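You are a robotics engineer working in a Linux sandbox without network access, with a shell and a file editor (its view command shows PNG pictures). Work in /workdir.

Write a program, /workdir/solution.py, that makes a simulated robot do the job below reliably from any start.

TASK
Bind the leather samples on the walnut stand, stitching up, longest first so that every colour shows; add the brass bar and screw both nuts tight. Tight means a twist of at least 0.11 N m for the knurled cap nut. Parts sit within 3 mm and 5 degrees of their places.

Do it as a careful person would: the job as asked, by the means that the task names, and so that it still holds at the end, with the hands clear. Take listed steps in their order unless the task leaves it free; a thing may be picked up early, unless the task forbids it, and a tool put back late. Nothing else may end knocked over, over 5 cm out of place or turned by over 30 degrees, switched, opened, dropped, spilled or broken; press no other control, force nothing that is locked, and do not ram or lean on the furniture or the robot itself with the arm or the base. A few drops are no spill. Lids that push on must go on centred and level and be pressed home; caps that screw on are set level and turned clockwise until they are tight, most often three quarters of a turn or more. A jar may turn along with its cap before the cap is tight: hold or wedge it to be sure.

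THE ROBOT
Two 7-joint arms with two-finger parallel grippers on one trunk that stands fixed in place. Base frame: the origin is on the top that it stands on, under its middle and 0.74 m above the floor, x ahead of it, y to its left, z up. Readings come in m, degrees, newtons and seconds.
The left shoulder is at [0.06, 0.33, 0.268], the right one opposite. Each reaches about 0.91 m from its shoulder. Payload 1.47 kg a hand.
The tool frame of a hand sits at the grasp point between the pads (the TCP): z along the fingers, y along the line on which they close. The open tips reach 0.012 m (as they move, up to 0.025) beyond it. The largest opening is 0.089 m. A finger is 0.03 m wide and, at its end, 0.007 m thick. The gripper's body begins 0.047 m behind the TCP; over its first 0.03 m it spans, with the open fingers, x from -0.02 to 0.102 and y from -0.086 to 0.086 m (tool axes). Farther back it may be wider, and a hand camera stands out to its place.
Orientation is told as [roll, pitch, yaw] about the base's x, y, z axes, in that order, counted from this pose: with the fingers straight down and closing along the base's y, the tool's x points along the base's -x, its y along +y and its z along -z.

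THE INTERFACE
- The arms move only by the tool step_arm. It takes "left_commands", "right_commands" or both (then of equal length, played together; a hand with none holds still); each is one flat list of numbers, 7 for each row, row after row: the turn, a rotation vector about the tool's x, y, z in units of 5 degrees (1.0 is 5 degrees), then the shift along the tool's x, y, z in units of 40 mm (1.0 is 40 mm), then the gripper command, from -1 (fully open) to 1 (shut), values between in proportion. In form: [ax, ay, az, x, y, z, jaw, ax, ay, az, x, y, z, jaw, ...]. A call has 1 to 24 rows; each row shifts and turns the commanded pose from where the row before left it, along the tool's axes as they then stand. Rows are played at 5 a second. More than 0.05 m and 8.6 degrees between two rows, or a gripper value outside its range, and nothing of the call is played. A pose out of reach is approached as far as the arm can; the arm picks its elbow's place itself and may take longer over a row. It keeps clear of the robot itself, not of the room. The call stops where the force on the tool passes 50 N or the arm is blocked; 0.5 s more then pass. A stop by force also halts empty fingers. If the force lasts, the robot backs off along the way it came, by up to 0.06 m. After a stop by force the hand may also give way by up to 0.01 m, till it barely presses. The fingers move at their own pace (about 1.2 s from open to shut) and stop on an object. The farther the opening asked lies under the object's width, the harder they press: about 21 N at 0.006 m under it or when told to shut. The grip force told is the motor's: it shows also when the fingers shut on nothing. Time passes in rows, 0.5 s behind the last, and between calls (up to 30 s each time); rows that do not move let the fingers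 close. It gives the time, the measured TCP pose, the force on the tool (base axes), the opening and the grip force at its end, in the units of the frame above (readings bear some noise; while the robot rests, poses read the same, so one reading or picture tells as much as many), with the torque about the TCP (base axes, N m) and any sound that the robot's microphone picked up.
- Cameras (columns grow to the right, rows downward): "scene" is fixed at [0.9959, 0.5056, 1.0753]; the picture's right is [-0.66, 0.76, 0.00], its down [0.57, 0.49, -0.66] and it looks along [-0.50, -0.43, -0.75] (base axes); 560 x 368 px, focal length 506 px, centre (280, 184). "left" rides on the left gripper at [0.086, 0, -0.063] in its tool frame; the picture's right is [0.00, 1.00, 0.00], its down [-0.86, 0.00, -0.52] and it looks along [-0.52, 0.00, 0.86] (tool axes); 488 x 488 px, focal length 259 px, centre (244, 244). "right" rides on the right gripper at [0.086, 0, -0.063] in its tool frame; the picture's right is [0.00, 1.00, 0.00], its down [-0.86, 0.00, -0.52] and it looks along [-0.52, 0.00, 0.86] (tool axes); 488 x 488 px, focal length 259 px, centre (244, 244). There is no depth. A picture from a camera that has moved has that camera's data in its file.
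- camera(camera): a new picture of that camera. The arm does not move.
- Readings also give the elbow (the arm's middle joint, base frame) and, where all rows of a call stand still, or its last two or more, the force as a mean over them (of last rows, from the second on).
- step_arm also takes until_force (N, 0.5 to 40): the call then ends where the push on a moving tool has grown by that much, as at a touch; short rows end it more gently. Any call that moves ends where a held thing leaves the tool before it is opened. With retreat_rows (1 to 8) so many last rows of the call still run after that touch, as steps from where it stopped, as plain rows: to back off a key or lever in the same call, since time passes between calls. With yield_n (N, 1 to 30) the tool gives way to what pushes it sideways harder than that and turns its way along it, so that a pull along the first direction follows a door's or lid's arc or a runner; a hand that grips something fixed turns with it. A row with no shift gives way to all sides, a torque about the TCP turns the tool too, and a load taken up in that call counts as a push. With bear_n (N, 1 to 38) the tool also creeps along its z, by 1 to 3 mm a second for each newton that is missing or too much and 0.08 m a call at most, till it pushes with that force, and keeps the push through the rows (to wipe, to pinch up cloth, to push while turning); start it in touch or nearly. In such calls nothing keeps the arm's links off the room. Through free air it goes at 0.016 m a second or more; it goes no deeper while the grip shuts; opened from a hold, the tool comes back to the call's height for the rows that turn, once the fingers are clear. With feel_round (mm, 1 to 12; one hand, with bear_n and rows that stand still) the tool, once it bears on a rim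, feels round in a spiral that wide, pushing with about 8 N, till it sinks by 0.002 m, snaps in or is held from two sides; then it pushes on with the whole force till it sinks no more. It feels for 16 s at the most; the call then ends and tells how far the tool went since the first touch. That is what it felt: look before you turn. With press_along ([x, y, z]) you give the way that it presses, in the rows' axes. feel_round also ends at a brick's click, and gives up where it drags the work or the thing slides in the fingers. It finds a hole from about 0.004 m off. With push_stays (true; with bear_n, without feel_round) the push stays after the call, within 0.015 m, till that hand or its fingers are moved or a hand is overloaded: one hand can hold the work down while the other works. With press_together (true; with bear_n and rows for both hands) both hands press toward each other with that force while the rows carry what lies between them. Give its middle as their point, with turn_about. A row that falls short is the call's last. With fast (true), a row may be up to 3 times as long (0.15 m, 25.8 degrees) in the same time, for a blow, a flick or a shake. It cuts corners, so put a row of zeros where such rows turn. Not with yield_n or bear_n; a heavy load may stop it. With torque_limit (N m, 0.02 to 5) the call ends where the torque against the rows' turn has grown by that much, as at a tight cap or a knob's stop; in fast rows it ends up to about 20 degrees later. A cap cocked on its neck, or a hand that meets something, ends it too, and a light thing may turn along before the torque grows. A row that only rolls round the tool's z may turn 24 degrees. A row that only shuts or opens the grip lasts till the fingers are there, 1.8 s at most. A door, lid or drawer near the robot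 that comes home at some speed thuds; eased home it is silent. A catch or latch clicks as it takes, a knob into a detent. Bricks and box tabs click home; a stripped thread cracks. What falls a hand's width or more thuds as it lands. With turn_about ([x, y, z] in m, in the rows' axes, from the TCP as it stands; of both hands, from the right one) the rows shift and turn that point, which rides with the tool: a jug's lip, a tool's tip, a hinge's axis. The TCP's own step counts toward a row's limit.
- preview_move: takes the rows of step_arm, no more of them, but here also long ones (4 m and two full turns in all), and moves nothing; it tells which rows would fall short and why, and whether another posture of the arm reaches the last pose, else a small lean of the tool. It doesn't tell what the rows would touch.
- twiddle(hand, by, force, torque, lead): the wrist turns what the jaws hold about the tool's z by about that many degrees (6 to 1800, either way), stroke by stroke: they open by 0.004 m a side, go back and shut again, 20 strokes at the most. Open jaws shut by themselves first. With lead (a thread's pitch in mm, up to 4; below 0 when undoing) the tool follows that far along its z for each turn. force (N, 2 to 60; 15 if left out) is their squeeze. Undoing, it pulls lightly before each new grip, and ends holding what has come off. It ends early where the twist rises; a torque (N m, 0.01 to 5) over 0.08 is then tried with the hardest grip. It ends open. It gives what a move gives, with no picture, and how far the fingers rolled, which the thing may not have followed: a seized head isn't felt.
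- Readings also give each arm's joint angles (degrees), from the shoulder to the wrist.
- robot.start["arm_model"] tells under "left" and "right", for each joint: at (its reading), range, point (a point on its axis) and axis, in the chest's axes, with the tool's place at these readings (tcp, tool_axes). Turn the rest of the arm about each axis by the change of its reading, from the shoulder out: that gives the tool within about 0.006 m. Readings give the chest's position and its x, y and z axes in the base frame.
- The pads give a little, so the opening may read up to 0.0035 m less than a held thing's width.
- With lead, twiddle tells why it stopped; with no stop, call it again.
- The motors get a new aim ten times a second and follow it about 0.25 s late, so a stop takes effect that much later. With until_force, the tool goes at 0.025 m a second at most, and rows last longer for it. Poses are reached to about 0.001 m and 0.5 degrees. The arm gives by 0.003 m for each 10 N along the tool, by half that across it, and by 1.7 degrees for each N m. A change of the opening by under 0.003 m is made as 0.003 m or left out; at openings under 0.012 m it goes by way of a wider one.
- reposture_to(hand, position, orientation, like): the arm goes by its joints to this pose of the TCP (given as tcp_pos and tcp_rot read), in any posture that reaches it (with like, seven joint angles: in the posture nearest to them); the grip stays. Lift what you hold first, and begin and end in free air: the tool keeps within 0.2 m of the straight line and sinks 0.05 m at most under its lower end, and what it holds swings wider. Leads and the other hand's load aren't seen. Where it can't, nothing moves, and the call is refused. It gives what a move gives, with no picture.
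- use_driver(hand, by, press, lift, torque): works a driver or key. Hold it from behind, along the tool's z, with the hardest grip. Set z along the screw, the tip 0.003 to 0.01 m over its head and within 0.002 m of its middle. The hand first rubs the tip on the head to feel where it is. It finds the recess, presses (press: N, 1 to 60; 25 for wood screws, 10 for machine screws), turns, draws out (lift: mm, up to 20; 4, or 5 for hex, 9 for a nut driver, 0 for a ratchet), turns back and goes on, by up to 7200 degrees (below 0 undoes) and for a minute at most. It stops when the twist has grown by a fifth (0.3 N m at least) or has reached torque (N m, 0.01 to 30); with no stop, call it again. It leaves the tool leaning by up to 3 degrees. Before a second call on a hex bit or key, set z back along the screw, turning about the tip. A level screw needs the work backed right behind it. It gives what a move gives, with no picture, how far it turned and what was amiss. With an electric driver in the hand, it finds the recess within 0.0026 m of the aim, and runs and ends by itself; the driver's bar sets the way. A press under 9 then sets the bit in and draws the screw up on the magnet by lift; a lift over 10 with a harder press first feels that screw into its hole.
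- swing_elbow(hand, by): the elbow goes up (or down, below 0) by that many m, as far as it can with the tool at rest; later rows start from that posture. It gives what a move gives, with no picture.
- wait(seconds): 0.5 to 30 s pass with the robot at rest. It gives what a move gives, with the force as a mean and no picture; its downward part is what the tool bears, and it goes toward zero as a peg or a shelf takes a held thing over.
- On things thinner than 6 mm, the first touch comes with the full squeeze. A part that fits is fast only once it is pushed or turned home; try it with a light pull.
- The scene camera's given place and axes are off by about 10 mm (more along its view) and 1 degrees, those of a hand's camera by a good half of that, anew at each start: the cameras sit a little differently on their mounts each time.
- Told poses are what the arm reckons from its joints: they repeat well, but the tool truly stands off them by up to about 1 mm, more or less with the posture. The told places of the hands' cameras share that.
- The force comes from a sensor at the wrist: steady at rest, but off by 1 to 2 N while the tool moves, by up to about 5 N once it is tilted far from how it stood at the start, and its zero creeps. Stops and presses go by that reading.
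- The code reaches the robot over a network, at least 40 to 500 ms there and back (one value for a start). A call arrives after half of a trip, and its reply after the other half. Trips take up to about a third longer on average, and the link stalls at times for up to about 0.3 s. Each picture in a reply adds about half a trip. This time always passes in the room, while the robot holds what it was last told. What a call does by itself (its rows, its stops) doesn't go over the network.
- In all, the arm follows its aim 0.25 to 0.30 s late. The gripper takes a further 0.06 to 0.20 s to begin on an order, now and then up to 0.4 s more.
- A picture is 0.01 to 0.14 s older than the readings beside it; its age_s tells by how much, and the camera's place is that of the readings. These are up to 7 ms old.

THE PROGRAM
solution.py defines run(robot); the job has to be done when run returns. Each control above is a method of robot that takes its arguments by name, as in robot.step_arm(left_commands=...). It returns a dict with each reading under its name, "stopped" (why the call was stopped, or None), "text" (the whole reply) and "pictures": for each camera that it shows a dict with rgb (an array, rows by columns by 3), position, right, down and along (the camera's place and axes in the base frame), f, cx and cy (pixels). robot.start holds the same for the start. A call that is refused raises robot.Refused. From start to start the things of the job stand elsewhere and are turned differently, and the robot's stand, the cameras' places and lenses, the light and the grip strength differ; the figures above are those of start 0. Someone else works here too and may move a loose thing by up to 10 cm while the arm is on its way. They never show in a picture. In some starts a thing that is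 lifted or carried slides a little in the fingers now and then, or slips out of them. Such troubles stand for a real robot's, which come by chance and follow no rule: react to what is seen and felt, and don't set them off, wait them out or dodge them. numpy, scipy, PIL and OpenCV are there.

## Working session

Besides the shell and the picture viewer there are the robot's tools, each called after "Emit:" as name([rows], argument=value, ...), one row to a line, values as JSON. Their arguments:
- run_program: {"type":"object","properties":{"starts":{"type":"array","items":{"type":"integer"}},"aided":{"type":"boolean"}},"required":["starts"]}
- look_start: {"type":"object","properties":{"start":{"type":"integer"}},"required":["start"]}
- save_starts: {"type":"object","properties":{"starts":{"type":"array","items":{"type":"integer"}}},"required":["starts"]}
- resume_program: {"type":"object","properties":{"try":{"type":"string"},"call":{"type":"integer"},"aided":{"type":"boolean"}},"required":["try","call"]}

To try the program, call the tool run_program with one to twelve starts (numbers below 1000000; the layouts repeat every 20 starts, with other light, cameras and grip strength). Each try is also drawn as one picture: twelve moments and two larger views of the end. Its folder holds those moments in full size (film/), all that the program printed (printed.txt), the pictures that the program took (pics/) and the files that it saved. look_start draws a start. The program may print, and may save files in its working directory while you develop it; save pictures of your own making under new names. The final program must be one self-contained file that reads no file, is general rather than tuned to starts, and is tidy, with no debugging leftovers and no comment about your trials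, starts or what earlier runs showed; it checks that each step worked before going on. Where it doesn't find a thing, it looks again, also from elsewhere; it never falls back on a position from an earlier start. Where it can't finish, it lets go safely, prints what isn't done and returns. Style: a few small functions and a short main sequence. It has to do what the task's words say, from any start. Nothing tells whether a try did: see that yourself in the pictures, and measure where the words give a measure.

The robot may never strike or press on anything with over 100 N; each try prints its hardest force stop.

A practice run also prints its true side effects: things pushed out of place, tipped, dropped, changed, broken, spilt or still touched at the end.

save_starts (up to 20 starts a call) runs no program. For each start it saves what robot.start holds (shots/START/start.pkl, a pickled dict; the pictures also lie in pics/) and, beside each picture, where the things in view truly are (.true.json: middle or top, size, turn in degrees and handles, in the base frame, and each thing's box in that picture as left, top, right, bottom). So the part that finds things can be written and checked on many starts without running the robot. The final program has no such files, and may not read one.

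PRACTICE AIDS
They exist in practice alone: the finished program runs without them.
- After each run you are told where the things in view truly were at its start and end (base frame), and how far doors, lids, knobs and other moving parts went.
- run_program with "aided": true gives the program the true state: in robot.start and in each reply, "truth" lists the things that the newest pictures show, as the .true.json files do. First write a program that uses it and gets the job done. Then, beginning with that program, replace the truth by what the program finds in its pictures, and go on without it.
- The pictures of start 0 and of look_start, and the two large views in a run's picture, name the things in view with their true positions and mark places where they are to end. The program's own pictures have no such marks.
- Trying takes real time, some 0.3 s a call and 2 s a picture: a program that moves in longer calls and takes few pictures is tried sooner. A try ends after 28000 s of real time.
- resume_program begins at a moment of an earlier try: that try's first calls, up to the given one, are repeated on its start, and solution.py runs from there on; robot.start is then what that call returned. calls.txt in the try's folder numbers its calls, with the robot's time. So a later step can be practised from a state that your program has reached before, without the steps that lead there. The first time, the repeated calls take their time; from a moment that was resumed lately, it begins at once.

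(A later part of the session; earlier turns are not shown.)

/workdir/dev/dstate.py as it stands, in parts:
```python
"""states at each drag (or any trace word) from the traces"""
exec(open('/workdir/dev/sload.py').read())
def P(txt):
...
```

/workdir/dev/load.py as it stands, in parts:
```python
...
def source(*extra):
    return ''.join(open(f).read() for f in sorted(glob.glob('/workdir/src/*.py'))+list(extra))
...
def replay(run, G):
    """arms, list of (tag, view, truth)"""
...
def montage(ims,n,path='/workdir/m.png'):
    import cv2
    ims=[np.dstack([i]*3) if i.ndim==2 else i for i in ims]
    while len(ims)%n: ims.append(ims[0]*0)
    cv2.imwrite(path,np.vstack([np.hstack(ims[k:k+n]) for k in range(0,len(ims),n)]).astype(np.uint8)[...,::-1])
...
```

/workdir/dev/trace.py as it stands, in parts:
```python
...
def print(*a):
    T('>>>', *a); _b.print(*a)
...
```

```bash
cd /workdir; cat src/a_geom.py src/c_view.py src/e_find.py
```

```text
"""Bind the leather samples on the walnut stand, add the brass bar and screw both nuts tight.

Lengths are in metres, angles in degrees and poses are 4 x 4 matrices. The frame of a sample or
of the bar lies on its top face between the holes, that of the stand on the table between the
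posts; x runs toward the free end and z points up. A nut's frame lies in the mouth of its bore.
"""
import collections
import contextlib
import copy
import functools
import itertools

import cv2
import numpy as np
from scipy.optimize import minimize
from scipy.spatial.transform import Rotation

HOLE_Y, HOLE_RADIUS, HOLE_INSET = 0.018, 0.0034, 0.014
SAMPLE_LENGTHS = np.linspace(0.152, 0.053, 10)
SAMPLE_WIDTH, SAMPLE_THICK, SAMPLE_REST = 0.054, 0.005, 0.021
SEAM_INSET, STITCH_PITCH, STITCHED = 0.004, 0.00365, 2.6
BAR_WIDTH, BAR_THICK = 0.022, 0.008
BOARD_LENGTH, BOARD_WIDTH, BOARD_THICK = 0.31, 0.232, 0.008
STAND_BACK, STAND_FRONT, STAND_HALF, STAND_TOP = -0.0298, 0.1597, 0.0448, 0.0183
POST_TOP, POST_RADIUS, THREAD_RADIUS, THREAD_LENGTH, THREAD_PITCH = 0.0874, 0.0025, 0.0029, 0.010, 0.001
NUT_RADIUS, NUT_HEIGHT, STROKE, TIGHT, FIRM = 0.0085, 0.014, 100, 0.125, 0.15
FULLY_OPEN, FINGER_HALF, PLAY = 0.0888, 0.0162, 0.0125


class Trouble(Exception):
    """A step did not work out."""


# ---------------------------------------------------------------- poses and boxes

def pose(rotation=np.eye(3), position=(0, 0, 0)):
    result = np.eye(4)
    result[:3, :3], result[:3, 3] = rotation, position
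    return result


def shift(x=0.0, y=0.0, z=0.0):
    return pose(position=(x, y, z))


def turn(x=0.0, y=0.0, z=0.0):
    return pose(cv2.Rodrigues(np.radians([x, y, z]))[0])


def inv(frame):
    return np.linalg.inv(frame)


def carry(frame, points):
    return np.asarray(points) @ frame[:3, :3].T + frame[:3, 3]


def unit(vectors):
    return vectors / (np.linalg.norm(vectors, axis=-1, keepdims=True) + 1e-12)


def wrap(angle):
    return (angle + 180) % 360 - 180


def turn_between(first, second):
    """The rotation vector from one pose to another, in the axes of the first."""
    return Rotation.from_matrix(first[:3, :3].T @ second[:3, :3]).as_rotvec(degrees=True)


def distance(first, second):
    return np.linalg.norm(first[:3, 3] - second[:3, 3])


def heading(frame):
    return np.degrees(np.arctan2(frame[1, 0], frame[0, 0]))


def tilt(frame):
    return np.degrees(np.arccos(np.clip(frame[2, 2], -1, 1)))


def incline(frame):
    """The tilt of the uppermost face of a box in this frame."""
    return np.degrees(np.arccos(min(abs(frame[2, :3]).max(), 1)))


def lean(frame):
    """The shortest turn that takes the vertical to the frame's z."""
    return unit(np.cross((0, 0, 1), frame[:3, 2] + (1e-9, 0, 0))) * tilt(frame)


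def levelled(frame):
    return pose((turn(*-lean(frame)) @ frame)[:3, :3], frame[:3, 3])


HERE, DOWN = np.eye(4), turn(y=180)
TURNED_OVER = shift(z=-SAMPLE_THICK) @ turn(x=180)
CAMERA = shift(0.086, 0, -0.0635) @ turn(y=-31.13) @ turn(z=90)


class Box:
    def __init__(self, frame, x, y, z):
        low, high = np.sort([x, y, z]).T
        self.frame, self.half = frame @ shift(*(low + high) / 2), (high - low) / 2

    def moved(self, frame, grown=0.0):
        box = copy.copy(self)
        box.frame, box.half = frame @ self.frame, self.half + grown
        return box

    def corners(self):
        return carry(self.frame, self.half * list(itertools.product((-1, 1), repeat=3)))

    def hides(self, eye, points, margin):
        """Which points lie behind the box, seen from the eye."""
        back = inv(self.frame)
        eye = carry(back, eye)
        rays = carry(back, points) - eye + 1e-12
        cuts = np.stack([(side * (self.half + margin) - eye) / rays for side in (-1, 1)])
        enter, leave = cuts.min(0).max(-1), cuts.max(0).min(-1)
        return (enter < leave) & (enter < 1) & (leave > 0)


def headroom(boxes, others, margin=0.0):
    """How far the boxes have to rise to stay clear of the others; below zero, how far they may sink."""
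    frames = np.array([(box.frame, other.frame) for box in boxes for other in others])
    halves = np.array([(box.half, other.half) for box in boxes for other in others]).reshape(-1, 6, 1)
    edges = frames[:, :, :3, :3].transpose(0, 1, 3, 2).reshape(-1, 6, 3)
    crossed = np.cross(edges[:, :3, None], edges[:, None, 3:]).reshape(-1, 9, 3)
    axes = unit(np.concatenate([edges, crossed + (0, 0, 1e-9)], 1))
    apart, slope = axes @ (frames[:, 0] - frames[:, 1])[:, :3, 3:], axes[..., 2:] + 1e-12
    reach = abs(axes @ edges.transpose(0, 2, 1)) @ halves + margin
    enter, leave = np.sort([(-reach - apart) / slope, (reach - apart) / slope], axis=0)
    return np.where(enter.max(1) < leave.min(1), leave.min(1), -1).max()


def lowest(boxes):
    return min(box.corners()[:, 2].min() for box in boxes)


def finger_reach(opening):
    """How far the finger tips stand beyond the TCP; they swing on parallel links."""
    return np.sqrt(0.055 ** 2 - (opening / 2 - 0.0089) ** 2) - 0.0298


@functools.lru_cache
def hand_shape(opening):
    tip, gap = finger_reach(opening), opening / 2
    boxes = [Box(HERE, (0.07, 0.104), (-0.024, 0.024), (-0.12, -0.049)),
             Box(HERE, (-0.02, 0.04), (-0.052, 0.052), (-0.2, -0.047)),
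             Box(HERE, (-0.04, 0), (-0.05, 0.05), (-0.2, -0.077)),
             Box(HERE, (-0.058, 0), (-0.03, 0.03), (-0.2, -0.077))]
    for side in (-1, 1):
        boxes += [Box(HERE, (-half, half), (side * gap, side * (gap + thick)), (tip - 0.1, tip - short))
                  for half, thick, short in ((FINGER_HALF, 0.007, 0), (0.009, 0.013, 0.008), (0.018, 0.03, 0.045), (0.018, 0.041, 0.06))]
    return boxes


def hand_boxes(tool, opening):
    """The hand as boxes, its camera first."""
    return [box.moved(tool) for box in hand_shape(opening)]


# ---------------------------------------------------------------- pictures

class View:
    """A picture of a hand camera, with the pose that the hand had."""

    def __init__(self, picture, arm):
        axes = np.column_stack([picture["right"], picture["down"], picture["along"]])
        self.tool = pose(Rotation.from_matrix(axes).as_matrix() @ CAMERA[:3, :3].T, arm.tool[:3, 3])
        self.image = cv2.GaussianBlur(picture["rgb"].astype(np.float32), (0, 0), 0.6)
        self.plain = cv2.morphologyEx(self.image, cv2.MORPH_OPEN, cv2.getStructuringElement(cv2.MORPH_ELLIPSE, (5, 5)))
        self.focal, self.centre = picture["f"], np.array([picture["cx"], picture["cy"]]) - 0.5
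        self.arm = arm
        self.blockers = hand_boxes(self.tool, arm.opening)[1:]

    @property
    def camera(self):
        return self.tool @ self.arm.mount

    def behind(self, boxes):
        """The same picture, with these things known to hide what lies behind them."""
        view = copy.copy(self)
        view.blockers = self.blockers + boxes
        return view

    def project(self, points):
        local = carry(inv(self.camera), points)
        return self.centre + self.focal * local[..., :2] / np.maximum(local[..., 2:], 1e-3)

    def rays(self, pixels):
        return np.c_[(pixels - self.centre) / self.focal, np.ones(len(pixels))] @ self.camera[:3, :3].T

    def on_level(self, pixels, z):
        rays, eye = self.rays(pixels), self.camera[:3, 3]
        return eye + rays * (z - eye[2]) / np.minimum(rays[:, 2:], -0.1)

    def shows(self, points, blockers=()):
        pixels, eye = self.project(points), self.camera[:3, 3]
        seen = (abs(pixels - self.centre) < self.centre - 6).all(-1)
        for box in self.blockers:
            seen &= ~box.hides(eye, points, 0.0015)
        for box in blockers:
            seen &= ~box.hides(eye, points, 0.0008)
        return seen

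    def colours(self, pixels):
        return cv2.remap(self.plain, pixels.astype(np.float32), None, cv2.INTER_LINEAR, borderMode=cv2.BORDER_REPLICATE)

    def edges_of(self, outline, frame, blockers=()):
        """The edge points of a thing that show here, with their pixels and the normals there."""
        edges = outline(carry(inv(frame), self.camera[:3, 3]))
        edges = edges[self.shows(carry(frame, edges[:, :3]), blockers)]
        pixels = self.project(carry(frame, edges[:, :3]))
        along = unit(self.project(carry(frame, edges[:, :3] + 1e-4 * edges[:, 3:])) - pixels)
        return edges[:, :3], pixels, along[:, ::-1] * (1, -1)

    def slopes(self, pixels, normals, reach):
        """How fast the colour changes along each normal, in steps of half a pixel."""
        steps = np.arange(-reach - 1, reach + 1.01, 0.5)
        across = pixels[:, None] + normals[:, None] * steps[:, None]
        along = normals[:, None, ::-1] * (1, -1)
        profile = sum(self.colours(across + k * along) for k in (-1, 0, 1)) / 3
        return steps[1:-1], np.linalg.norm(profile[:, 2:] - profile[:, :-2], axis=2)


def edge_equations(view, outline, frame, reach, blockers):
    """For each edge point: how it moves with the pose, where the edge truly is, and how clearly."""
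    points, pixels, normals = view.edges_of(outline, frame, blockers)
    if not len(points):
        return np.zeros((0, 8))
    steps, slopes = view.slopes(pixels, normals, reach)
    peak = 1 + (slopes * np.exp(-0.4 * (steps / reach) ** 2))[:, 1:-1].argmax(1)
    before, at, after = (slopes[np.arange(len(peak)), peak + k] for k in (-1, 0, 1))
    offset = steps[peak] + np.clip(0.25 * (before - after) / np.minimum(before - 2 * at + after, -1e-6), -0.5, 0.5)
    clarity = np.clip((at - 3) / 12, 0, 1) * (at >= np.maximum(before, after))
    moved = np.stack([view.project(carry(frame, points + 1e-5 * axis)) - pixels for axis in np.eye(3)], 2)
    by_shift = (moved * normals[:, :, None]).sum(1) / 1e-5
    return np.c_[np.radians(np.cross(points, by_shift)), by_shift, offset, clarity]


def fit(views, outline, guess, freedom, blockers=(), reaches=(5, 4, 3, 2, 1.5, 1.5)):
    """The pose near the guess that lays the outline on the pictures' edges, and the share that lies so.

    freedom tells how far the guess may be off: three turns and three shifts in the thing's axes."""
    frame, stiffness = guess, 1 / np.maximum(freedom, 1e-7) ** 2
    for reach in reaches:
        table = np.vstack([edge_equations(view, outline, frame, reach, blockers) for view in views])
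        if len(table) < 12:
            return guess, 0.0
        rates, offsets, clarity = table[:, :6], table[:, 6], table[:, 7]
        so_far, step = np.r_[turn_between(guess, frame), (inv(guess) @ frame)[:3, 3]], np.zeros(6)
        for _ in range(6):
            weighted = rates.T * (clarity / (1 + ((offsets - rates @ step) / (0.25 * reach)) ** 2))
            step = np.linalg.solve(weighted @ rates + np.diag(stiffness), weighted @ offsets - stiffness * so_far)
        frame = frame @ shift(*step[3:]) @ turn(*step[:3])
    return frame, np.mean((abs(offsets - rates @ step) < 0.8) & (clarity > 0.15))


def search(views, outline, guess, spans, step, blockers=()):
    """The best of a grid of shifts along the thing's axes, as a start for fit."""
    shifts = np.array(list(itertools.product(*[step * np.arange(-round(span / step), round(span / step) + 1) for span in spans])))
    score = np.zeros(len(shifts))
    for view in views:
        points, _, normals = view.edges_of(outline, guess, blockers)
        if len(points):
            for first in range(0, len(shifts), 500):
                pixels = view.project(carry(guess, points + shifts[first:first + 500, None]))
                change = np.linalg.norm(view.colours(pixels + 1.5 * normals) - view.colours(pixels - 1.5 * normals), axis=2)
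                score[first:first + 500] += np.sqrt(change).sum(1)
    return guess @ shift(*shifts[score.argmax()])


def best(results):
    return max(results, key=lambda result: result[1], default=(None, 0.0))


def refit(views, outline, frame, freedom, blockers=()):
    """Like fit, for a thing that may have shifted by some millimetres."""
    shifted = search(views, outline, frame, np.multiply(freedom[3:], 1.6), 0.001, blockers)
    (far, support), near = (fit(views, outline, guess, freedom, blockers) for guess in (shifted, frame))
    return best([near, (far, support - 0.05)])


# ---------------------------------------------------------------- finding things

@functools.lru_cache(16)
def patches(view):
    """The corners of a picture's evenly coloured areas that have four of them."""
    shades = cv2.GaussianBlur(np.log(view.plain + 12), (0, 0), 0.7)
    slope = np.linalg.norm(np.gradient(2 * shades - 1.4 * shades.mean(2, keepdims=True), axis=(0, 1)), axis=(0, 3))
    found = []
    for limit in (0.02, 0.035, 0.06):
        _, seeds = cv2.connectedComponents((slope < limit).astype(np.uint8), connectivity=4)
        grown = cv2.watershed(view.plain.astype(np.uint8), seeds.copy())
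        for label in 1 + np.flatnonzero(np.bincount(seeds.ravel())[1:] > 400):
            hull = cv2.convexHull(cv2.findNonZero((grown == label).astype(np.uint8))).astype(np.float32)
            corners = cv2.approxPolyN(hull, 4).reshape(4, 2) if len(hull) > 4 else None
            if corners is not None and cv2.contourArea(hull) > 0.9 * cv2.contourArea(corners):
                found.append(corners.astype(float))
    return found


def rectangles(views, length, width):
    """The poses, the most level first, in which a rectangle of this size would show as one of the patches."""
    model, found = np.array([(1, 1, 0), (1, -1, 0), (-1, -1, 0), (-1, 1, 0)]) * (length / 2, width / 2, 0), []
    for view in views:
        for corners, first in itertools.product(patches(view), (0, 1)):
            seen = (np.roll(corners, first, 0) - view.centre) / view.focal
            _, turns, places, errors = cv2.solvePnPGeneric(model, seen, np.eye(3), None, flags=cv2.SOLVEPNP_IPPE)
            for turned, place, error in zip(turns, places, np.ravel(errors) * view.focal):
                middle = view.camera @ pose(cv2.Rodrigues(turned)[0], place.ravel())
                if error < 2 and tilt(middle) < 85 and -0.01 < middle[2, 3] < POST_TOP + 0.01:
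                    found += [(tilt(middle) + 8 * error, middle @ turn(z=yaw)) for yaw in (0, 180)]
    return [middle for _, middle in sorted(found, key=lambda item: item[0])]


def fit_plate(views, outline, guess):
    """Fits a flat thing that may lie aslant, but takes it as level where the pictures allow that."""
    frame, support = fit(views, outline, guess, (6, 6, 4, 0.005, 0.005, 0.005))
    if tilt(frame) < 8:
        level = fit(views, outline, levelled(frame), (0, 0, 3, 0.005, 0.005, 0.005))
        return best([level, (frame, support - 0.08)])
    return frame, support


def distinct(guesses, count=24):
    """The first few of the guesses that differ."""
    kept = []
    for guess in guesses:
        if all(distance(guess, other) > 0.006 or abs(guess - other).max() > 0.1 for other in kept):
            kept.append(guess)
    return kept[:count]


def find_stand(views):
    guesses = [shift(*middle[:2, 3]) @ turn(z=heading(middle)) @ shift(-(STAND_FRONT + STAND_BACK) / 2)
               for middle in rectangles(views, STAND_FRONT - STAND_BACK, 2 * STAND_HALF)]
    return best(fit(views, stand_outline, guess, (0, 0, 3, 0.005, 0.005, 0.003)) for guess in distinct(guesses))


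def track(views, outline, frame, span, blockers=()):
    """Finds a thing that stands on the table again, where it was or anywhere within the span of that place."""
    frame, freedom = shift(z=-frame[2, 3]) @ frame, (0, 0, 3, 0.005, 0.005, 0.001)
    found = refit(views, outline, frame, freedom, blockers)
    if found[1] > 0.65:
        return found
    guesses = [search(views, outline, frame @ turn(z=yaw), (span, span, 0), span / 36, blockers) for yaw in span * np.linspace(-250, 250, 15)]
    frame, support = best(fit(views, outline, guess, freedom, blockers) for guess in guesses)
    return best([found, (frame, support - 0.04)])


def contrast(views, frame, x):
    """How much the colour changes across a plate at this x, in the pictures that show it there."""
    strips = carry(frame, [line((x + step, -0.018, 0), (x + step, 0.018, 0))[:, :3] for step in np.linspace(-0.003, 0.003, 7)])
    shades = [np.median(np.log(view.colours(view.project(strips)) + 12), axis=1) for view in views if view.shows(strips[3]).mean() > 0.7]
    return np.median([np.linalg.norm(shade[3:] - shade[:-3], axis=1).max() for shade in shades] or 0)


def has_length(views, frame, length):
    """Whether the colour that lies round the holes ends at this length, and not at a shorter one."""
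    *inside, end = (contrast(views, frame, other - HOLE_INSET) for other in SAMPLE_LENGTHS[SAMPLE_LENGTHS <= length][::-1])
    return max(inside, default=0) < min(end / 2, 0.2) and end > 0.1


def holes_missing(views, frame):
    """From 0, where both holes of a sample stand out from the leather round them, to 1, where they should show but do not."""
    marks = []
    for view, y in itertools.product(views, (-HOLE_Y, HOLE_Y)):
        rings = carry(frame, [arc((0, y, 0), radius, 0, 330, 12)[:, :3] for radius in (0.0015, 0.0055)])
        if view.shows(rings[0]).all():
            shades = np.log(view.colours(view.project(rings)) + 12)
            hole, leather = np.median(np.linalg.norm(shades - np.median(shades[1], axis=0), axis=2), axis=1)
            marks.append(hole - 2 * leather)
    return np.clip(1 - np.mean(marks or 0.12) / 0.25, 0, 1)


def fit_sample(views, length, sunk):
    """The poses in which a sample of this length fits the pictures, each with a score that grows with how much of it shows.

    sunk tells for a pose how deep in the ground the sample would lie."""
    guesses, outline = [middle @ shift(HOLE_INSET - length / 2) for middle in rectangles(views, length, SAMPLE_WIDTH)], sample_outline(length)
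    for guess in distinct([guess for guess in guesses if sunk(guess) < 0.025], 48):
        frame, support = fit_plate(views, outline, guess)
        if support > 0.4 and tilt(frame) < 2 and 0.002 < sunk(frame) < 0.01:
            frame, support = refit(views, outline, shift(z=sunk(frame)) @ frame, (0, 0, 3, 0.005, 0.005, 0))
        seen = sum(len(view.edges_of(outline, frame)[0]) for view in views)
        if support > 0.4 and frame[2, 3] > 0 and has_length(views, frame, length):
            astray = abs(frame[2, 3] - SAMPLE_REST) > 0.004 or tilt(frame) > 2
            yield frame, support * seen / (seen + 60) - 0.2 * astray - 0.12 * holes_missing(views, frame)


def swings(view, frame, length, inset):
    """How the colour swings at the pitch of the stitches, on lines about this far inside the free end and the sides."""
    end, side, found = length - HOLE_INSET, SAMPLE_WIDTH / 2 - inset, []
    seams = [line((end - inset, -0.019, 0), (end - inset, 0.019, 0), 0.0004)]
    for y in (-side, side):
        seams += np.array_split(line((0.013, y, 0), (end - 0.008, y, 0), 0.0004), max(1, round(length / 0.045)))
    for seam in seams:
        points = carry(frame, seam[:, :3] + np.cross(seam[:, 3:], (0, 0, 1)) * np.linspace(-0.002, 0.002, 7)[:, None, None])
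        shades = np.log(cv2.remap(view.image, view.project(points).astype(np.float32), None, cv2.INTER_LINEAR) + 15)
        weights = np.sqrt(np.hanning(len(seam))) * view.shows(points[3])
        wave = weights * np.exp(2j * np.pi * (seam[:, :3] * seam[:, 3:]).sum(1) / STITCH_PITCH)
        found.append((wave - weights * wave.sum() / (weights.sum() + 1e-9)) @ shades / np.sqrt(weights.sum() + 1))
    return np.array(found)


def stitching(view, frame, length):
    """How many times more the colour swings along the seams than on the plain leather beside them."""
    seams, *plain = (swings(view, frame, length, inset) for inset in (SEAM_INSET, 0.009, 0.0135, 0.018))
    plain = np.reshape(plain, (-1, 3))
    grain = (plain.conj().T @ plain).real
    weights = inv(grain + (0.02 * np.trace(grain) + 1e-9) * np.eye(3))
    seams, plain = ((swing.conj() * (swing @ weights)).real.sum(-1) for swing in (seams, plain))
    return np.sqrt(seams.max(1).mean() / (plain.mean() + 1e-9))


def fit_mount(arm, views, freedom, span=0.0):
    """Places the hand's camera by the open fingers, which show in each of its pictures."""
    own = [copy.copy(view) for view in views]
    for view in own:
        view.tool, view.blockers = np.eye(4), []
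    guess = search(own, finger_outline, np.eye(4), (span,) * 3, 0.0012)
    arm.mount = inv(fit(own, finger_outline, guess, (*freedom, 0.01, 0.01, 0.01))[0]) @ arm.mount


def level_mount(arm, views, stand, blockers):
    """Turns the hand's camera until the stand is level in its pictures."""
    stand = search(views, stand_outline, stand, (0.006, 0.006, 0), 0.001, blockers)
    for _ in range(2):
        leaning, _ = fit(views, stand_outline, stand, (2, 2, 3, 0.005, 0.005, 0.005), blockers)
        arm.mount = turn(*-views[0].tool[:3, :3].T @ lean(leaning)) @ arm.mount
        fit_mount(arm, views, (0, 0, 0.6))
    return fit(views, stand_outline, stand, (0, 0, 3, 0.005, 0.005, 0.005), blockers)
```

```bash
cd /workdir; grep -n "bar" runs/042_start92/trace.txt | cut -c1-220 | head -40; cat > /tmp/q1.py <<'E'
import sys; sys.path.insert(0,'/workdir/dev')
from load import *
G={}; exec(source(),G)
arms,out=replay('042_start92',G)
vs=[(t,v,tr) for t,v,tr in out if 355<=v.index<=460]
print([v.index for t,v,tr in vs])
montage([v.rgb for t,v,tr in vs[:4]],2)
pickle.dump(None,open('/tmp/x','wb'))
E
python /tmp/q1.py
```

```text
221:[ 621.0 #356 cpu   44] bind . the bar
228:[ 639.2 #368 cpu   45]   fit_bar -> [0]
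235:[ 656.9 #380 cpu   46]   fit_bar -> [0]
242:[ 674.9 #392 cpu   47]   fit_bar -> [0]
243:[ 674.9 #392 cpu   47] >>> Trouble: the bar is not to be seen.
266:[ 743.9 #432 cpu   48] bind . the bar
273:[ 763.6 #444 cpu   49]   fit_bar -> [0]
280:[ 783.8 #456 cpu   50]   fit_bar -> [0]
287:[ 801.0 #467 cpu   51]   fit_bar -> best ([311.3 41.2 62.1 | -5.2 -82.2 -174.4], 0.397)
288:[ 801.0 #467 cpu   51] >>> Trouble: the bar is not to be seen.
310:[ 865.3 #505 cpu   52] bind . the bar
317:[ 888.4 #518 cpu   53]   fit_bar -> [0]
324:[ 906.8 #530 cpu   54]   fit_bar -> [0]
331:[ 928.0 #542 cpu   55]   fit_bar -> best ([309.5 41.3 63.1 | -28.1 4.0 176.6], 0.305)
338:[ 944.5 #554 cpu   56]   fit_bar -> best ([333.8 39.4 56.9 | -0.0 -0.0 -179.4], 0.451)
339:[ 944.5 #554 cpu   56] >>> Trouble: the bar is not to be seen.
360:[1007.2 #591 cpu   58] bind . the bar
367:[1031.0 #604 cpu   59]   fit_bar -> [0]
374:[1049.1 #616 cpu   59]   fit_bar -> [0]
381:[1065.0 #627 cpu   61]   fit_bar -> best ([299.8 44.3 61.9 | -3.9 88.5 176.8], 0.418)
382:[1065.0 #627 cpu   61] >>> Trouble: the bar is not to be seen.
403:[1128.4 #664 cpu   62] bind . the bar
410:[1150.4 #677 cpu   63]   fit_bar -> [0]
417:[1171.0 #689 cpu   63]   fit_bar -> [0]
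424:[1187.0 #701 cpu   65]   fit_bar -> best ([301.2 42.9 66.2 | 2.9 -37.3 177.3], 0.283)
425:[1187.0 #701 cpu   65] >>> Trouble: the bar is not to be seen.
447:[1251.1 #739 cpu   66] bind . the bar
454:[1273.1 #752 cpu   67]   fit_bar -> [0]
461:[1292.4 #764 cpu   68]   fit_bar -> [0]
468:[1318.7 #778 cpu   69]   fit_bar -> [0]
475:[1340.5 #791 cpu   70]   fit_bar -> best ([300.8 44.4 62.9 | -14.4 88.6 166.1], 0.406)
476:[1340.5 #791 cpu   70] >>> Trouble: the bar is not to be seen.
498:[1404.5 #829 cpu   71] bind . the bar
505:[1424.6 #841 cpu   72]   fit_bar -> [0]
512:[1446.4 #854 cpu   73]   fit_bar -> [0]
519:[1464.4 #865 cpu   74]   fit_bar -> best ([310.1 43.5 62.9 | -0.0 0.0 -179.3], 0.463)
526:[1485.6 #877 cpu   75]   fit_bar -> best ([331.8 43.2 47.7 | -57.5 -89.1 -122.2], 0.369)
527:[1485.6 #877 cpu   75] >>> Trouble: the bar is not to be seen.
549:[1549.5 #915 cpu   76] bind . the bar
556:[1567.7 #927 cpu   77]   fit_bar -> [0]
[362, 375, 385, 398, 405, 412, 419, 426, 433, 440, 457]
```

View /workdir/m.png

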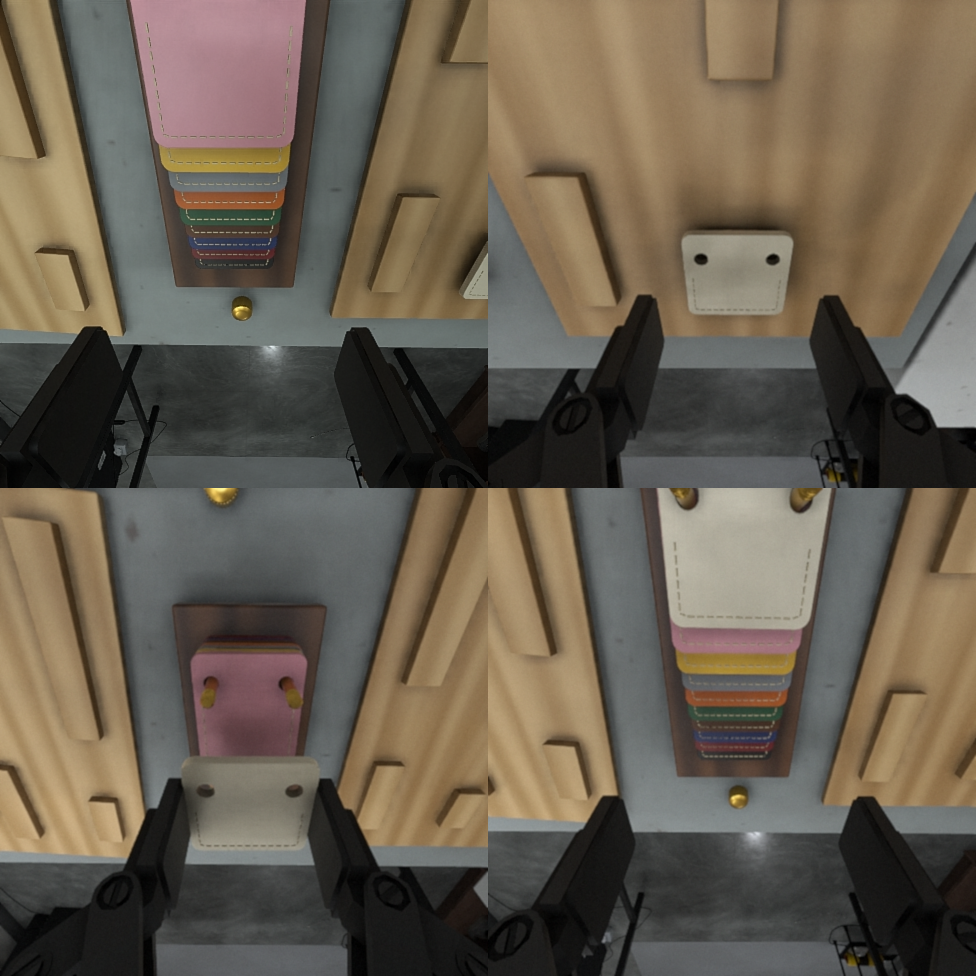

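```bash
cd /workdir; sed -n '221,266p;549,575p' runs/042_start92/trace.txt | cut -c1-260; cat > /tmp/q1.py <<'E'
import sys; sys.path.insert(0,'/workdir/dev')
from load import *
G={}; exec(source(),G)
arms,out=replay('042_start92',G)
vs=[(t,v,tr) for t,v,tr in out if 400<=v.index<=500]
print([v.index for t,v,tr in vs])
import cv2
montage([cv2.resize(v.rgb,(366,366),interpolation=cv2.INTER_AREA) for t,v,tr in vs[:12]],4)
E
python /tmp/q1.py
```

```text
[ 621.0 #356 cpu   44] bind . the bar
[ 621.0 #356 cpu   44] look_round . [0.249 0.386 0.006] 0.054
[ 621.0 #357 cpu   45]   choose 155 -> right 1.98 [280.8 329.5 42.6 | 180.0 0.0 180.0]
[ 629.7 #362 cpu   45]     picture 44 right [280.2 328.7 43.2 | 179.8 -0.1 -179.9]
[ 629.7 #363 cpu   45]   choose 114 -> right 1.98 [281.6 330.0 42.6 | 180.0 0.0 60.0]
[ 639.2 #368 cpu   45]     picture 45 right [281.2 330.1 43.2 | -179.9 -0.2 60.3]
[ 639.2 #368 cpu   45]   look_round -> [2]
[ 639.2 #368 cpu   45]   fit_bar -> [0]
[ 639.2 #368 cpu   45] look_round . [0.443 0.052 0.006] 0.054
[ 639.2 #369 cpu   46]   choose 246 -> right 1.32 [420.5 39.5 54.4 | 180.0 0.0 30.0]
[ 648.3 #374 cpu   46]     picture 46 right [420.1 40.0 54.6 | 180.0 -0.2 30.0]
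[ 648.3 #375 cpu   46]   choose 124 -> right 1.32 [430.0 74.8 54.4 | 180.0 0.0 -60.0]
[ 656.9 #380 cpu   46]     picture 47 right [429.7 74.8 54.0 | -179.9 0.2 -59.9]
[ 656.9 #380 cpu   46]   look_round -> [2]
[ 656.9 #380 cpu   46]   fit_bar -> [0]
[ 656.9 #380 cpu   46] look_round . [0.164 0.028 0.006] 0.054
[ 656.9 #381 cpu   47]   choose 137 -> right 1.32 [138.1 28.0 54.4 | 180.0 0.0 -0.0]
[ 666.4 #386 cpu   47]     picture 48 right [138.2 28.4 54.0 | 179.8 -0.2 -0.2]
[ 666.4 #387 cpu   47]   choose 65 -> right 1.92 [164.0 30.1 98.4 | 180.0 0.0 -90.0]
[ 674.9 #392 cpu   47]     picture 49 right [163.9 30.4 98.3 | -179.8 0.3 -89.9]
[ 674.9 #392 cpu   47]   look_round -> [2]
[ 674.9 #392 cpu   47]   fit_bar -> [0]
[ 674.9 #392 cpu   47] >>> Trouble: the bar is not to be seen.
[ 674.9 #392 cpu   47] let_go .
[ 679.5 #395 cpu   47] park .
[ 694.0 #399 cpu   47]     use swing_elbow {'by': 0.1} -> None None [375.6 -573.2 318.0 | -179.8 -0.2 95.9] 88.8
[ 696.7 #401 cpu   47] survey .
[ 696.7 #401 cpu   47] park .
[ 710.9 #408 cpu   47]     picture 50 left [351.9 30.9 189.6 | 180.0 -24.8 -170.0]
[ 716.3 #412 cpu   47]     picture 51 left [321.7 130.2 189.8 | -179.9 -50.1 -170.0]
[ 721.4 #416 cpu   47]     picture 52 left [352.0 190.8 190.2 | 179.7 -24.9 -169.8]
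[ 726.6 #420 cpu   47]     picture 53 left [471.8 191.0 189.4 | -179.9 -24.9 -170.0]
[ 733.5 #424 cpu   47]     picture 54 left [462.3 -88.7 189.7 | -179.9 -24.9 -170.0]
[ 739.1 #428 cpu   48]     picture 55 left [332.0 -148.9 189.5 | 180.0 -24.9 -170.0]
[ 743.9 #432 cpu   48]     picture 56 left [272.4 -139.2 189.4 | 180.0 -28.0 -170.0]
[ 743.9 #432 cpu   48]   refit -> ([249.1 44.1 0.2 | 0.0 -0.0 0.5], 0.852)
[ 743.9 #432 cpu   48]   track -> ([249.1 44.1 0.2 | 0.0 -0.0 0.5], 0.852)
[ 743.9 #432 cpu   48]   refit -> ([296.0 245.6 -1.1 | -0.0 -0.0 0.1], 0.876)
[ 743.9 #432 cpu   48]   track -> ([296.0 245.6 -1.1 | -0.0 -0.0 0.1], 0.876)
[ 743.9 #432 cpu   48]   refit -> ([315.6 -162.5 -1.3 | 0.0 -0.0 -4.6], 0.807)
[ 743.9 #432 cpu   48]   track -> ([315.6 -162.5 -1.3 | 0.0 -0.0 -4.6], 0.807)
[ 743.9 #432 cpu   48]     spot box [442.8 50.8 6.0 | 0.0 -0.0 100.2][9.58 7.3  9.  ]
[ 743.9 #432 cpu   48]     spot box [308.1 38.4 65.0 | 0.0 -0.0 87.6][26.77  7.15  9.  ]
[ 743.9 #432 cpu   48]     spot box [164.3 28.3 6.0 | 0.0 -0.0 10.2][8.91 7.95 9.  ]
[ 743.9 #432 cpu   48]   survey -> None
[ 743.9 #432 cpu   48] bind . the bar
[1549.5 #915 cpu   76] bind . the bar
[1549.5 #915 cpu   76] look_round . [0.443 0.052 0.006] 0.054
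[1549.5 #916 cpu   77]   choose 243 -> left 1.32 [443.1 77.9 54.4 | 180.0 0.0 -90.0]
[1559.2 #921 cpu   77]     picture 141 left [442.7 77.5 53.8 | -179.8 -0.2 -90.1]
[1559.2 #922 cpu   77]   choose 131 -> left 1.60 [485.9 108.8 29.4 | 180.0 -20.0 180.0]
[1567.7 #927 cpu   77]     picture 142 left [486.0 108.8 28.9 | 179.9 -19.7 -179.9]
[1567.7 #927 cpu   77]   look_round -> [2]
[1567.7 #927 cpu   77]   fit_bar -> [0]
[1567.7 #927 cpu   77] look_round . [0.27  0.41  0.006] 0.054
[1567.7 #928 cpu   78]   choose 158 -> left 1.98 [325.9 377.3 42.6 | 180.0 0.0 -150.0]
[1577.5 #933 cpu   78]     picture 143 left [325.7 377.8 42.4 | 179.9 -0.2 -150.0]
[1577.5 #934 cpu   78]   choose 99 -> left 2.13 [358.8 370.5 57.1 | 180.0 -40.0 -150.0]
[1583.4 #938 cpu   78]     picture 144 left [358.8 370.0 56.7 | 179.9 -39.8 -149.9]
[1583.4 #938 cpu   78]   look_round -> [2]
[1583.4 #938 cpu   78]   fit_bar -> best ([264.1 435.1 7.5 | 0.0 0.0 -164.9], 0.832)
[1583.4 #938 cpu   78]   locate -> None the bar @[264.1 435.1 7.5 | 0.0 0.0 -164.9]
[1583.4 #938 cpu   79]   choose 6 -> left NONE
[1583.4 #939 cpu   79]   choose 69 -> left 3.79 [262.7 440.2 24.4 | -180.0 -15.0 -74.9]
[1593.8 #944 cpu   79]     picture 145 left [262.9 440.0 54.4 | -179.9 -15.1 -75.3]
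[1593.8 #944 cpu   79]   refit -> ([263.8 435.0 7.5 | -0.1 -0.1 -164.4], 0.650)
[1600.3 #948 cpu   79]   pick_up -> True the bar
[1600.3 #948 cpu   79] put_down .
[1600.3 #949 cpu   81]   choose 786 -> left 2.02 [383.8 -127.8 37.1 | -179.9 -15.2 175.5]
[1616.8 #954 cpu   81]     stopped left stopped in row 9 (left hand): the force on the tool changed by as much [384.4 -127.9 36.6 | -179.8 -15.4 175.9] goal [383.8 -127.8 31.1 | -179.9 -15.2 175.5] twist 0.01
[1618.2 #955 cpu   81] look_round . [ 0.378 -0.127  0.012] 0.054
[1618.2 #956 cpu   82]   choose 249 -> left 1.32 [378.5 -101.5 60.4 | 180.0 0.0 -90.0]
[1626.7 #960 cpu   82]     picture 146 left [377.7 -101.6 60.3 | -179.9 0.2 -90.1]
[405, 412, 419, 426, 433, 440, 457, 462, 467, 472, 477, 482, 487, 494]
```

View /workdir/m.png

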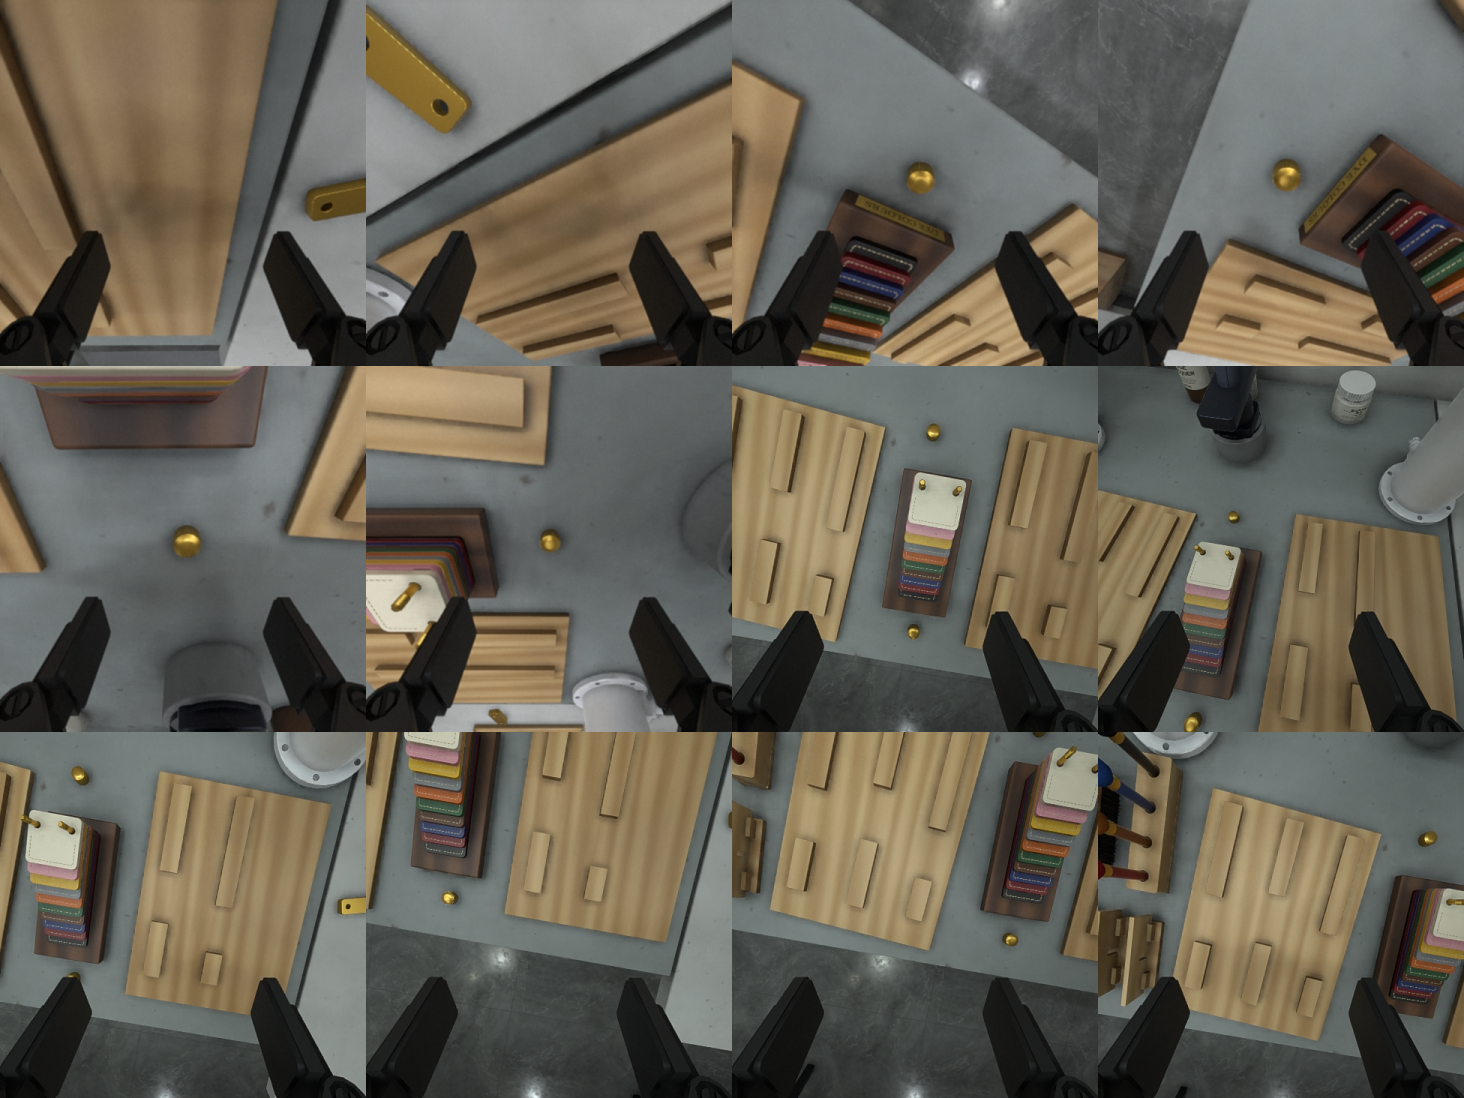

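```bash
cd /workdir; ls shots | tr '\n' ' '; cat > /tmp/q2.py <<'E'
import json,glob
for s in range(20):
    names={}
    for f in glob.glob(f'/workdir/shots/{s}/pics/*.true.json'):
        d=json.load(open(f))
        d=d if isinstance(d,list) else d.get('things',d)
        for t in d:
            names[t['name']]=t
    print(s,[(n[:9],[round(x,3) for x in (t.get('middle') or t.get('top'))]) for n,t in names.items() if 'nut' in n or 'bar' in n])
    if s==12: print(list(names))
E
python /tmp/q2.py; cat /tmp/s1.py /tmp/s3.py
```

```text
0 1 10 11 12 13 14 15 16 17 18 19 2 3 4 5 6 7 8 9 exec(open('/workdir/dev/dstate.py').read())
def surveys(run):
    log=readlog(run); pics=[]
    for i,(n,kw,r) in enumerate(log):
        if n=='wait': last=r
        if n=='camera':
            side=kw['camera']; mount=next(x[2][0] for x in log[i+1:] if x[0]=='note' and x[1]['tag']=='mount')
            pics.append(dict(pic=r['pictures'][side],side=side,pos=last[side+'_tcp_pos'],opening=last[side+'_gripper_width'],truth=r.get('truth') or [],mount=mount))
    group=None
    for l in open(f'/workdir/runs/{run}/trace.txt'):
        if '] survey .' in l: group=[]
        if (m:=re.search(r'picture (\d+) ',l)) and group is not None: group.append(pics[int(m.group(1))-1])
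        if 'survey ->' in l and group is not None:
            views=[]; truth={}
            for p in group[:7]:
                a=Arm(FakeRobot(START),p['side']); a.tool=shift(*p['pos']); a.opening=p['opening']; a.mount=group[-1]['mount'] if len(group)==7 else group[9]['mount']; v=View(p['pic'],a); v.rgb=p['pic']['rgb']; views.append(v)
                for t in p['truth']: truth[t['name']]=t
            yield int(re.search(r'#(\d+)',l).group(1)),views,truth; group=None
if __name__=='__main__':
  for run in sys.argv[1:]:
    out=[]
    for call,views,truth in surveys(run):
        t=truth['black leather sample']; s=Sample(0)
        if t['tilt']: continue
        R=[]
        for yaw in (-90,90):
            g=shift(*t['centre'])@turn(z=t['yaw']+yaw)@inv(s.body.frame); f,sup=refit(views,s.outline,g,(0,0,3,0.005,0.005,0.002)); R.append((sup,holes_missing(views,f),has_length(views,f,s.length)))
        F=best(fit_sample(views,s.length,lambda g:distance(g@s.body.frame,shift(*t['centre']))<0.02))
        out.append('%d: '%call+' '.join('%.2f/%.2f/%d'%r for r in R)+' fit %.2f'%F[1])
    print(run,' | '.join(out[:5]),flush=True)
exec(open('/tmp/s1.py').read().split("if __name__")[0])
for run in sys.argv[1:]:
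  for call,views,truth in itertools.islice(surveys(run),4):
    b=Bench(FakeRobot(START)); b.find_stand(views); b.find_samples(views,b.samples); out=[]
    for k,s in enumerate(b.samples):
        t=truth.get(COL[k]+' leather sample')
        if t and abs(t['centre'][2]-0.019)<0.002: out.append('miss%d'%(k+1) if s.frame is None else '%.0f'%(np.linalg.norm(s.box().frame[:3,3]-t['centre'])*1e3))
    print(run,call,*out,flush=True)Traceback (most recent call last):
  File "/tmp/q2.py", line 9, in <module>
    print(s,[(n[:9],[round(x,3) for x in (t.get('middle') or t.get('top'))]) for n,t in names.items() if 'nut' in n or 'bar' in n])
                                          ^^^^^^^^^^^^^^^^^^^^^^^^^^^^^^^
TypeError: 'NoneType' object is not iterable
```

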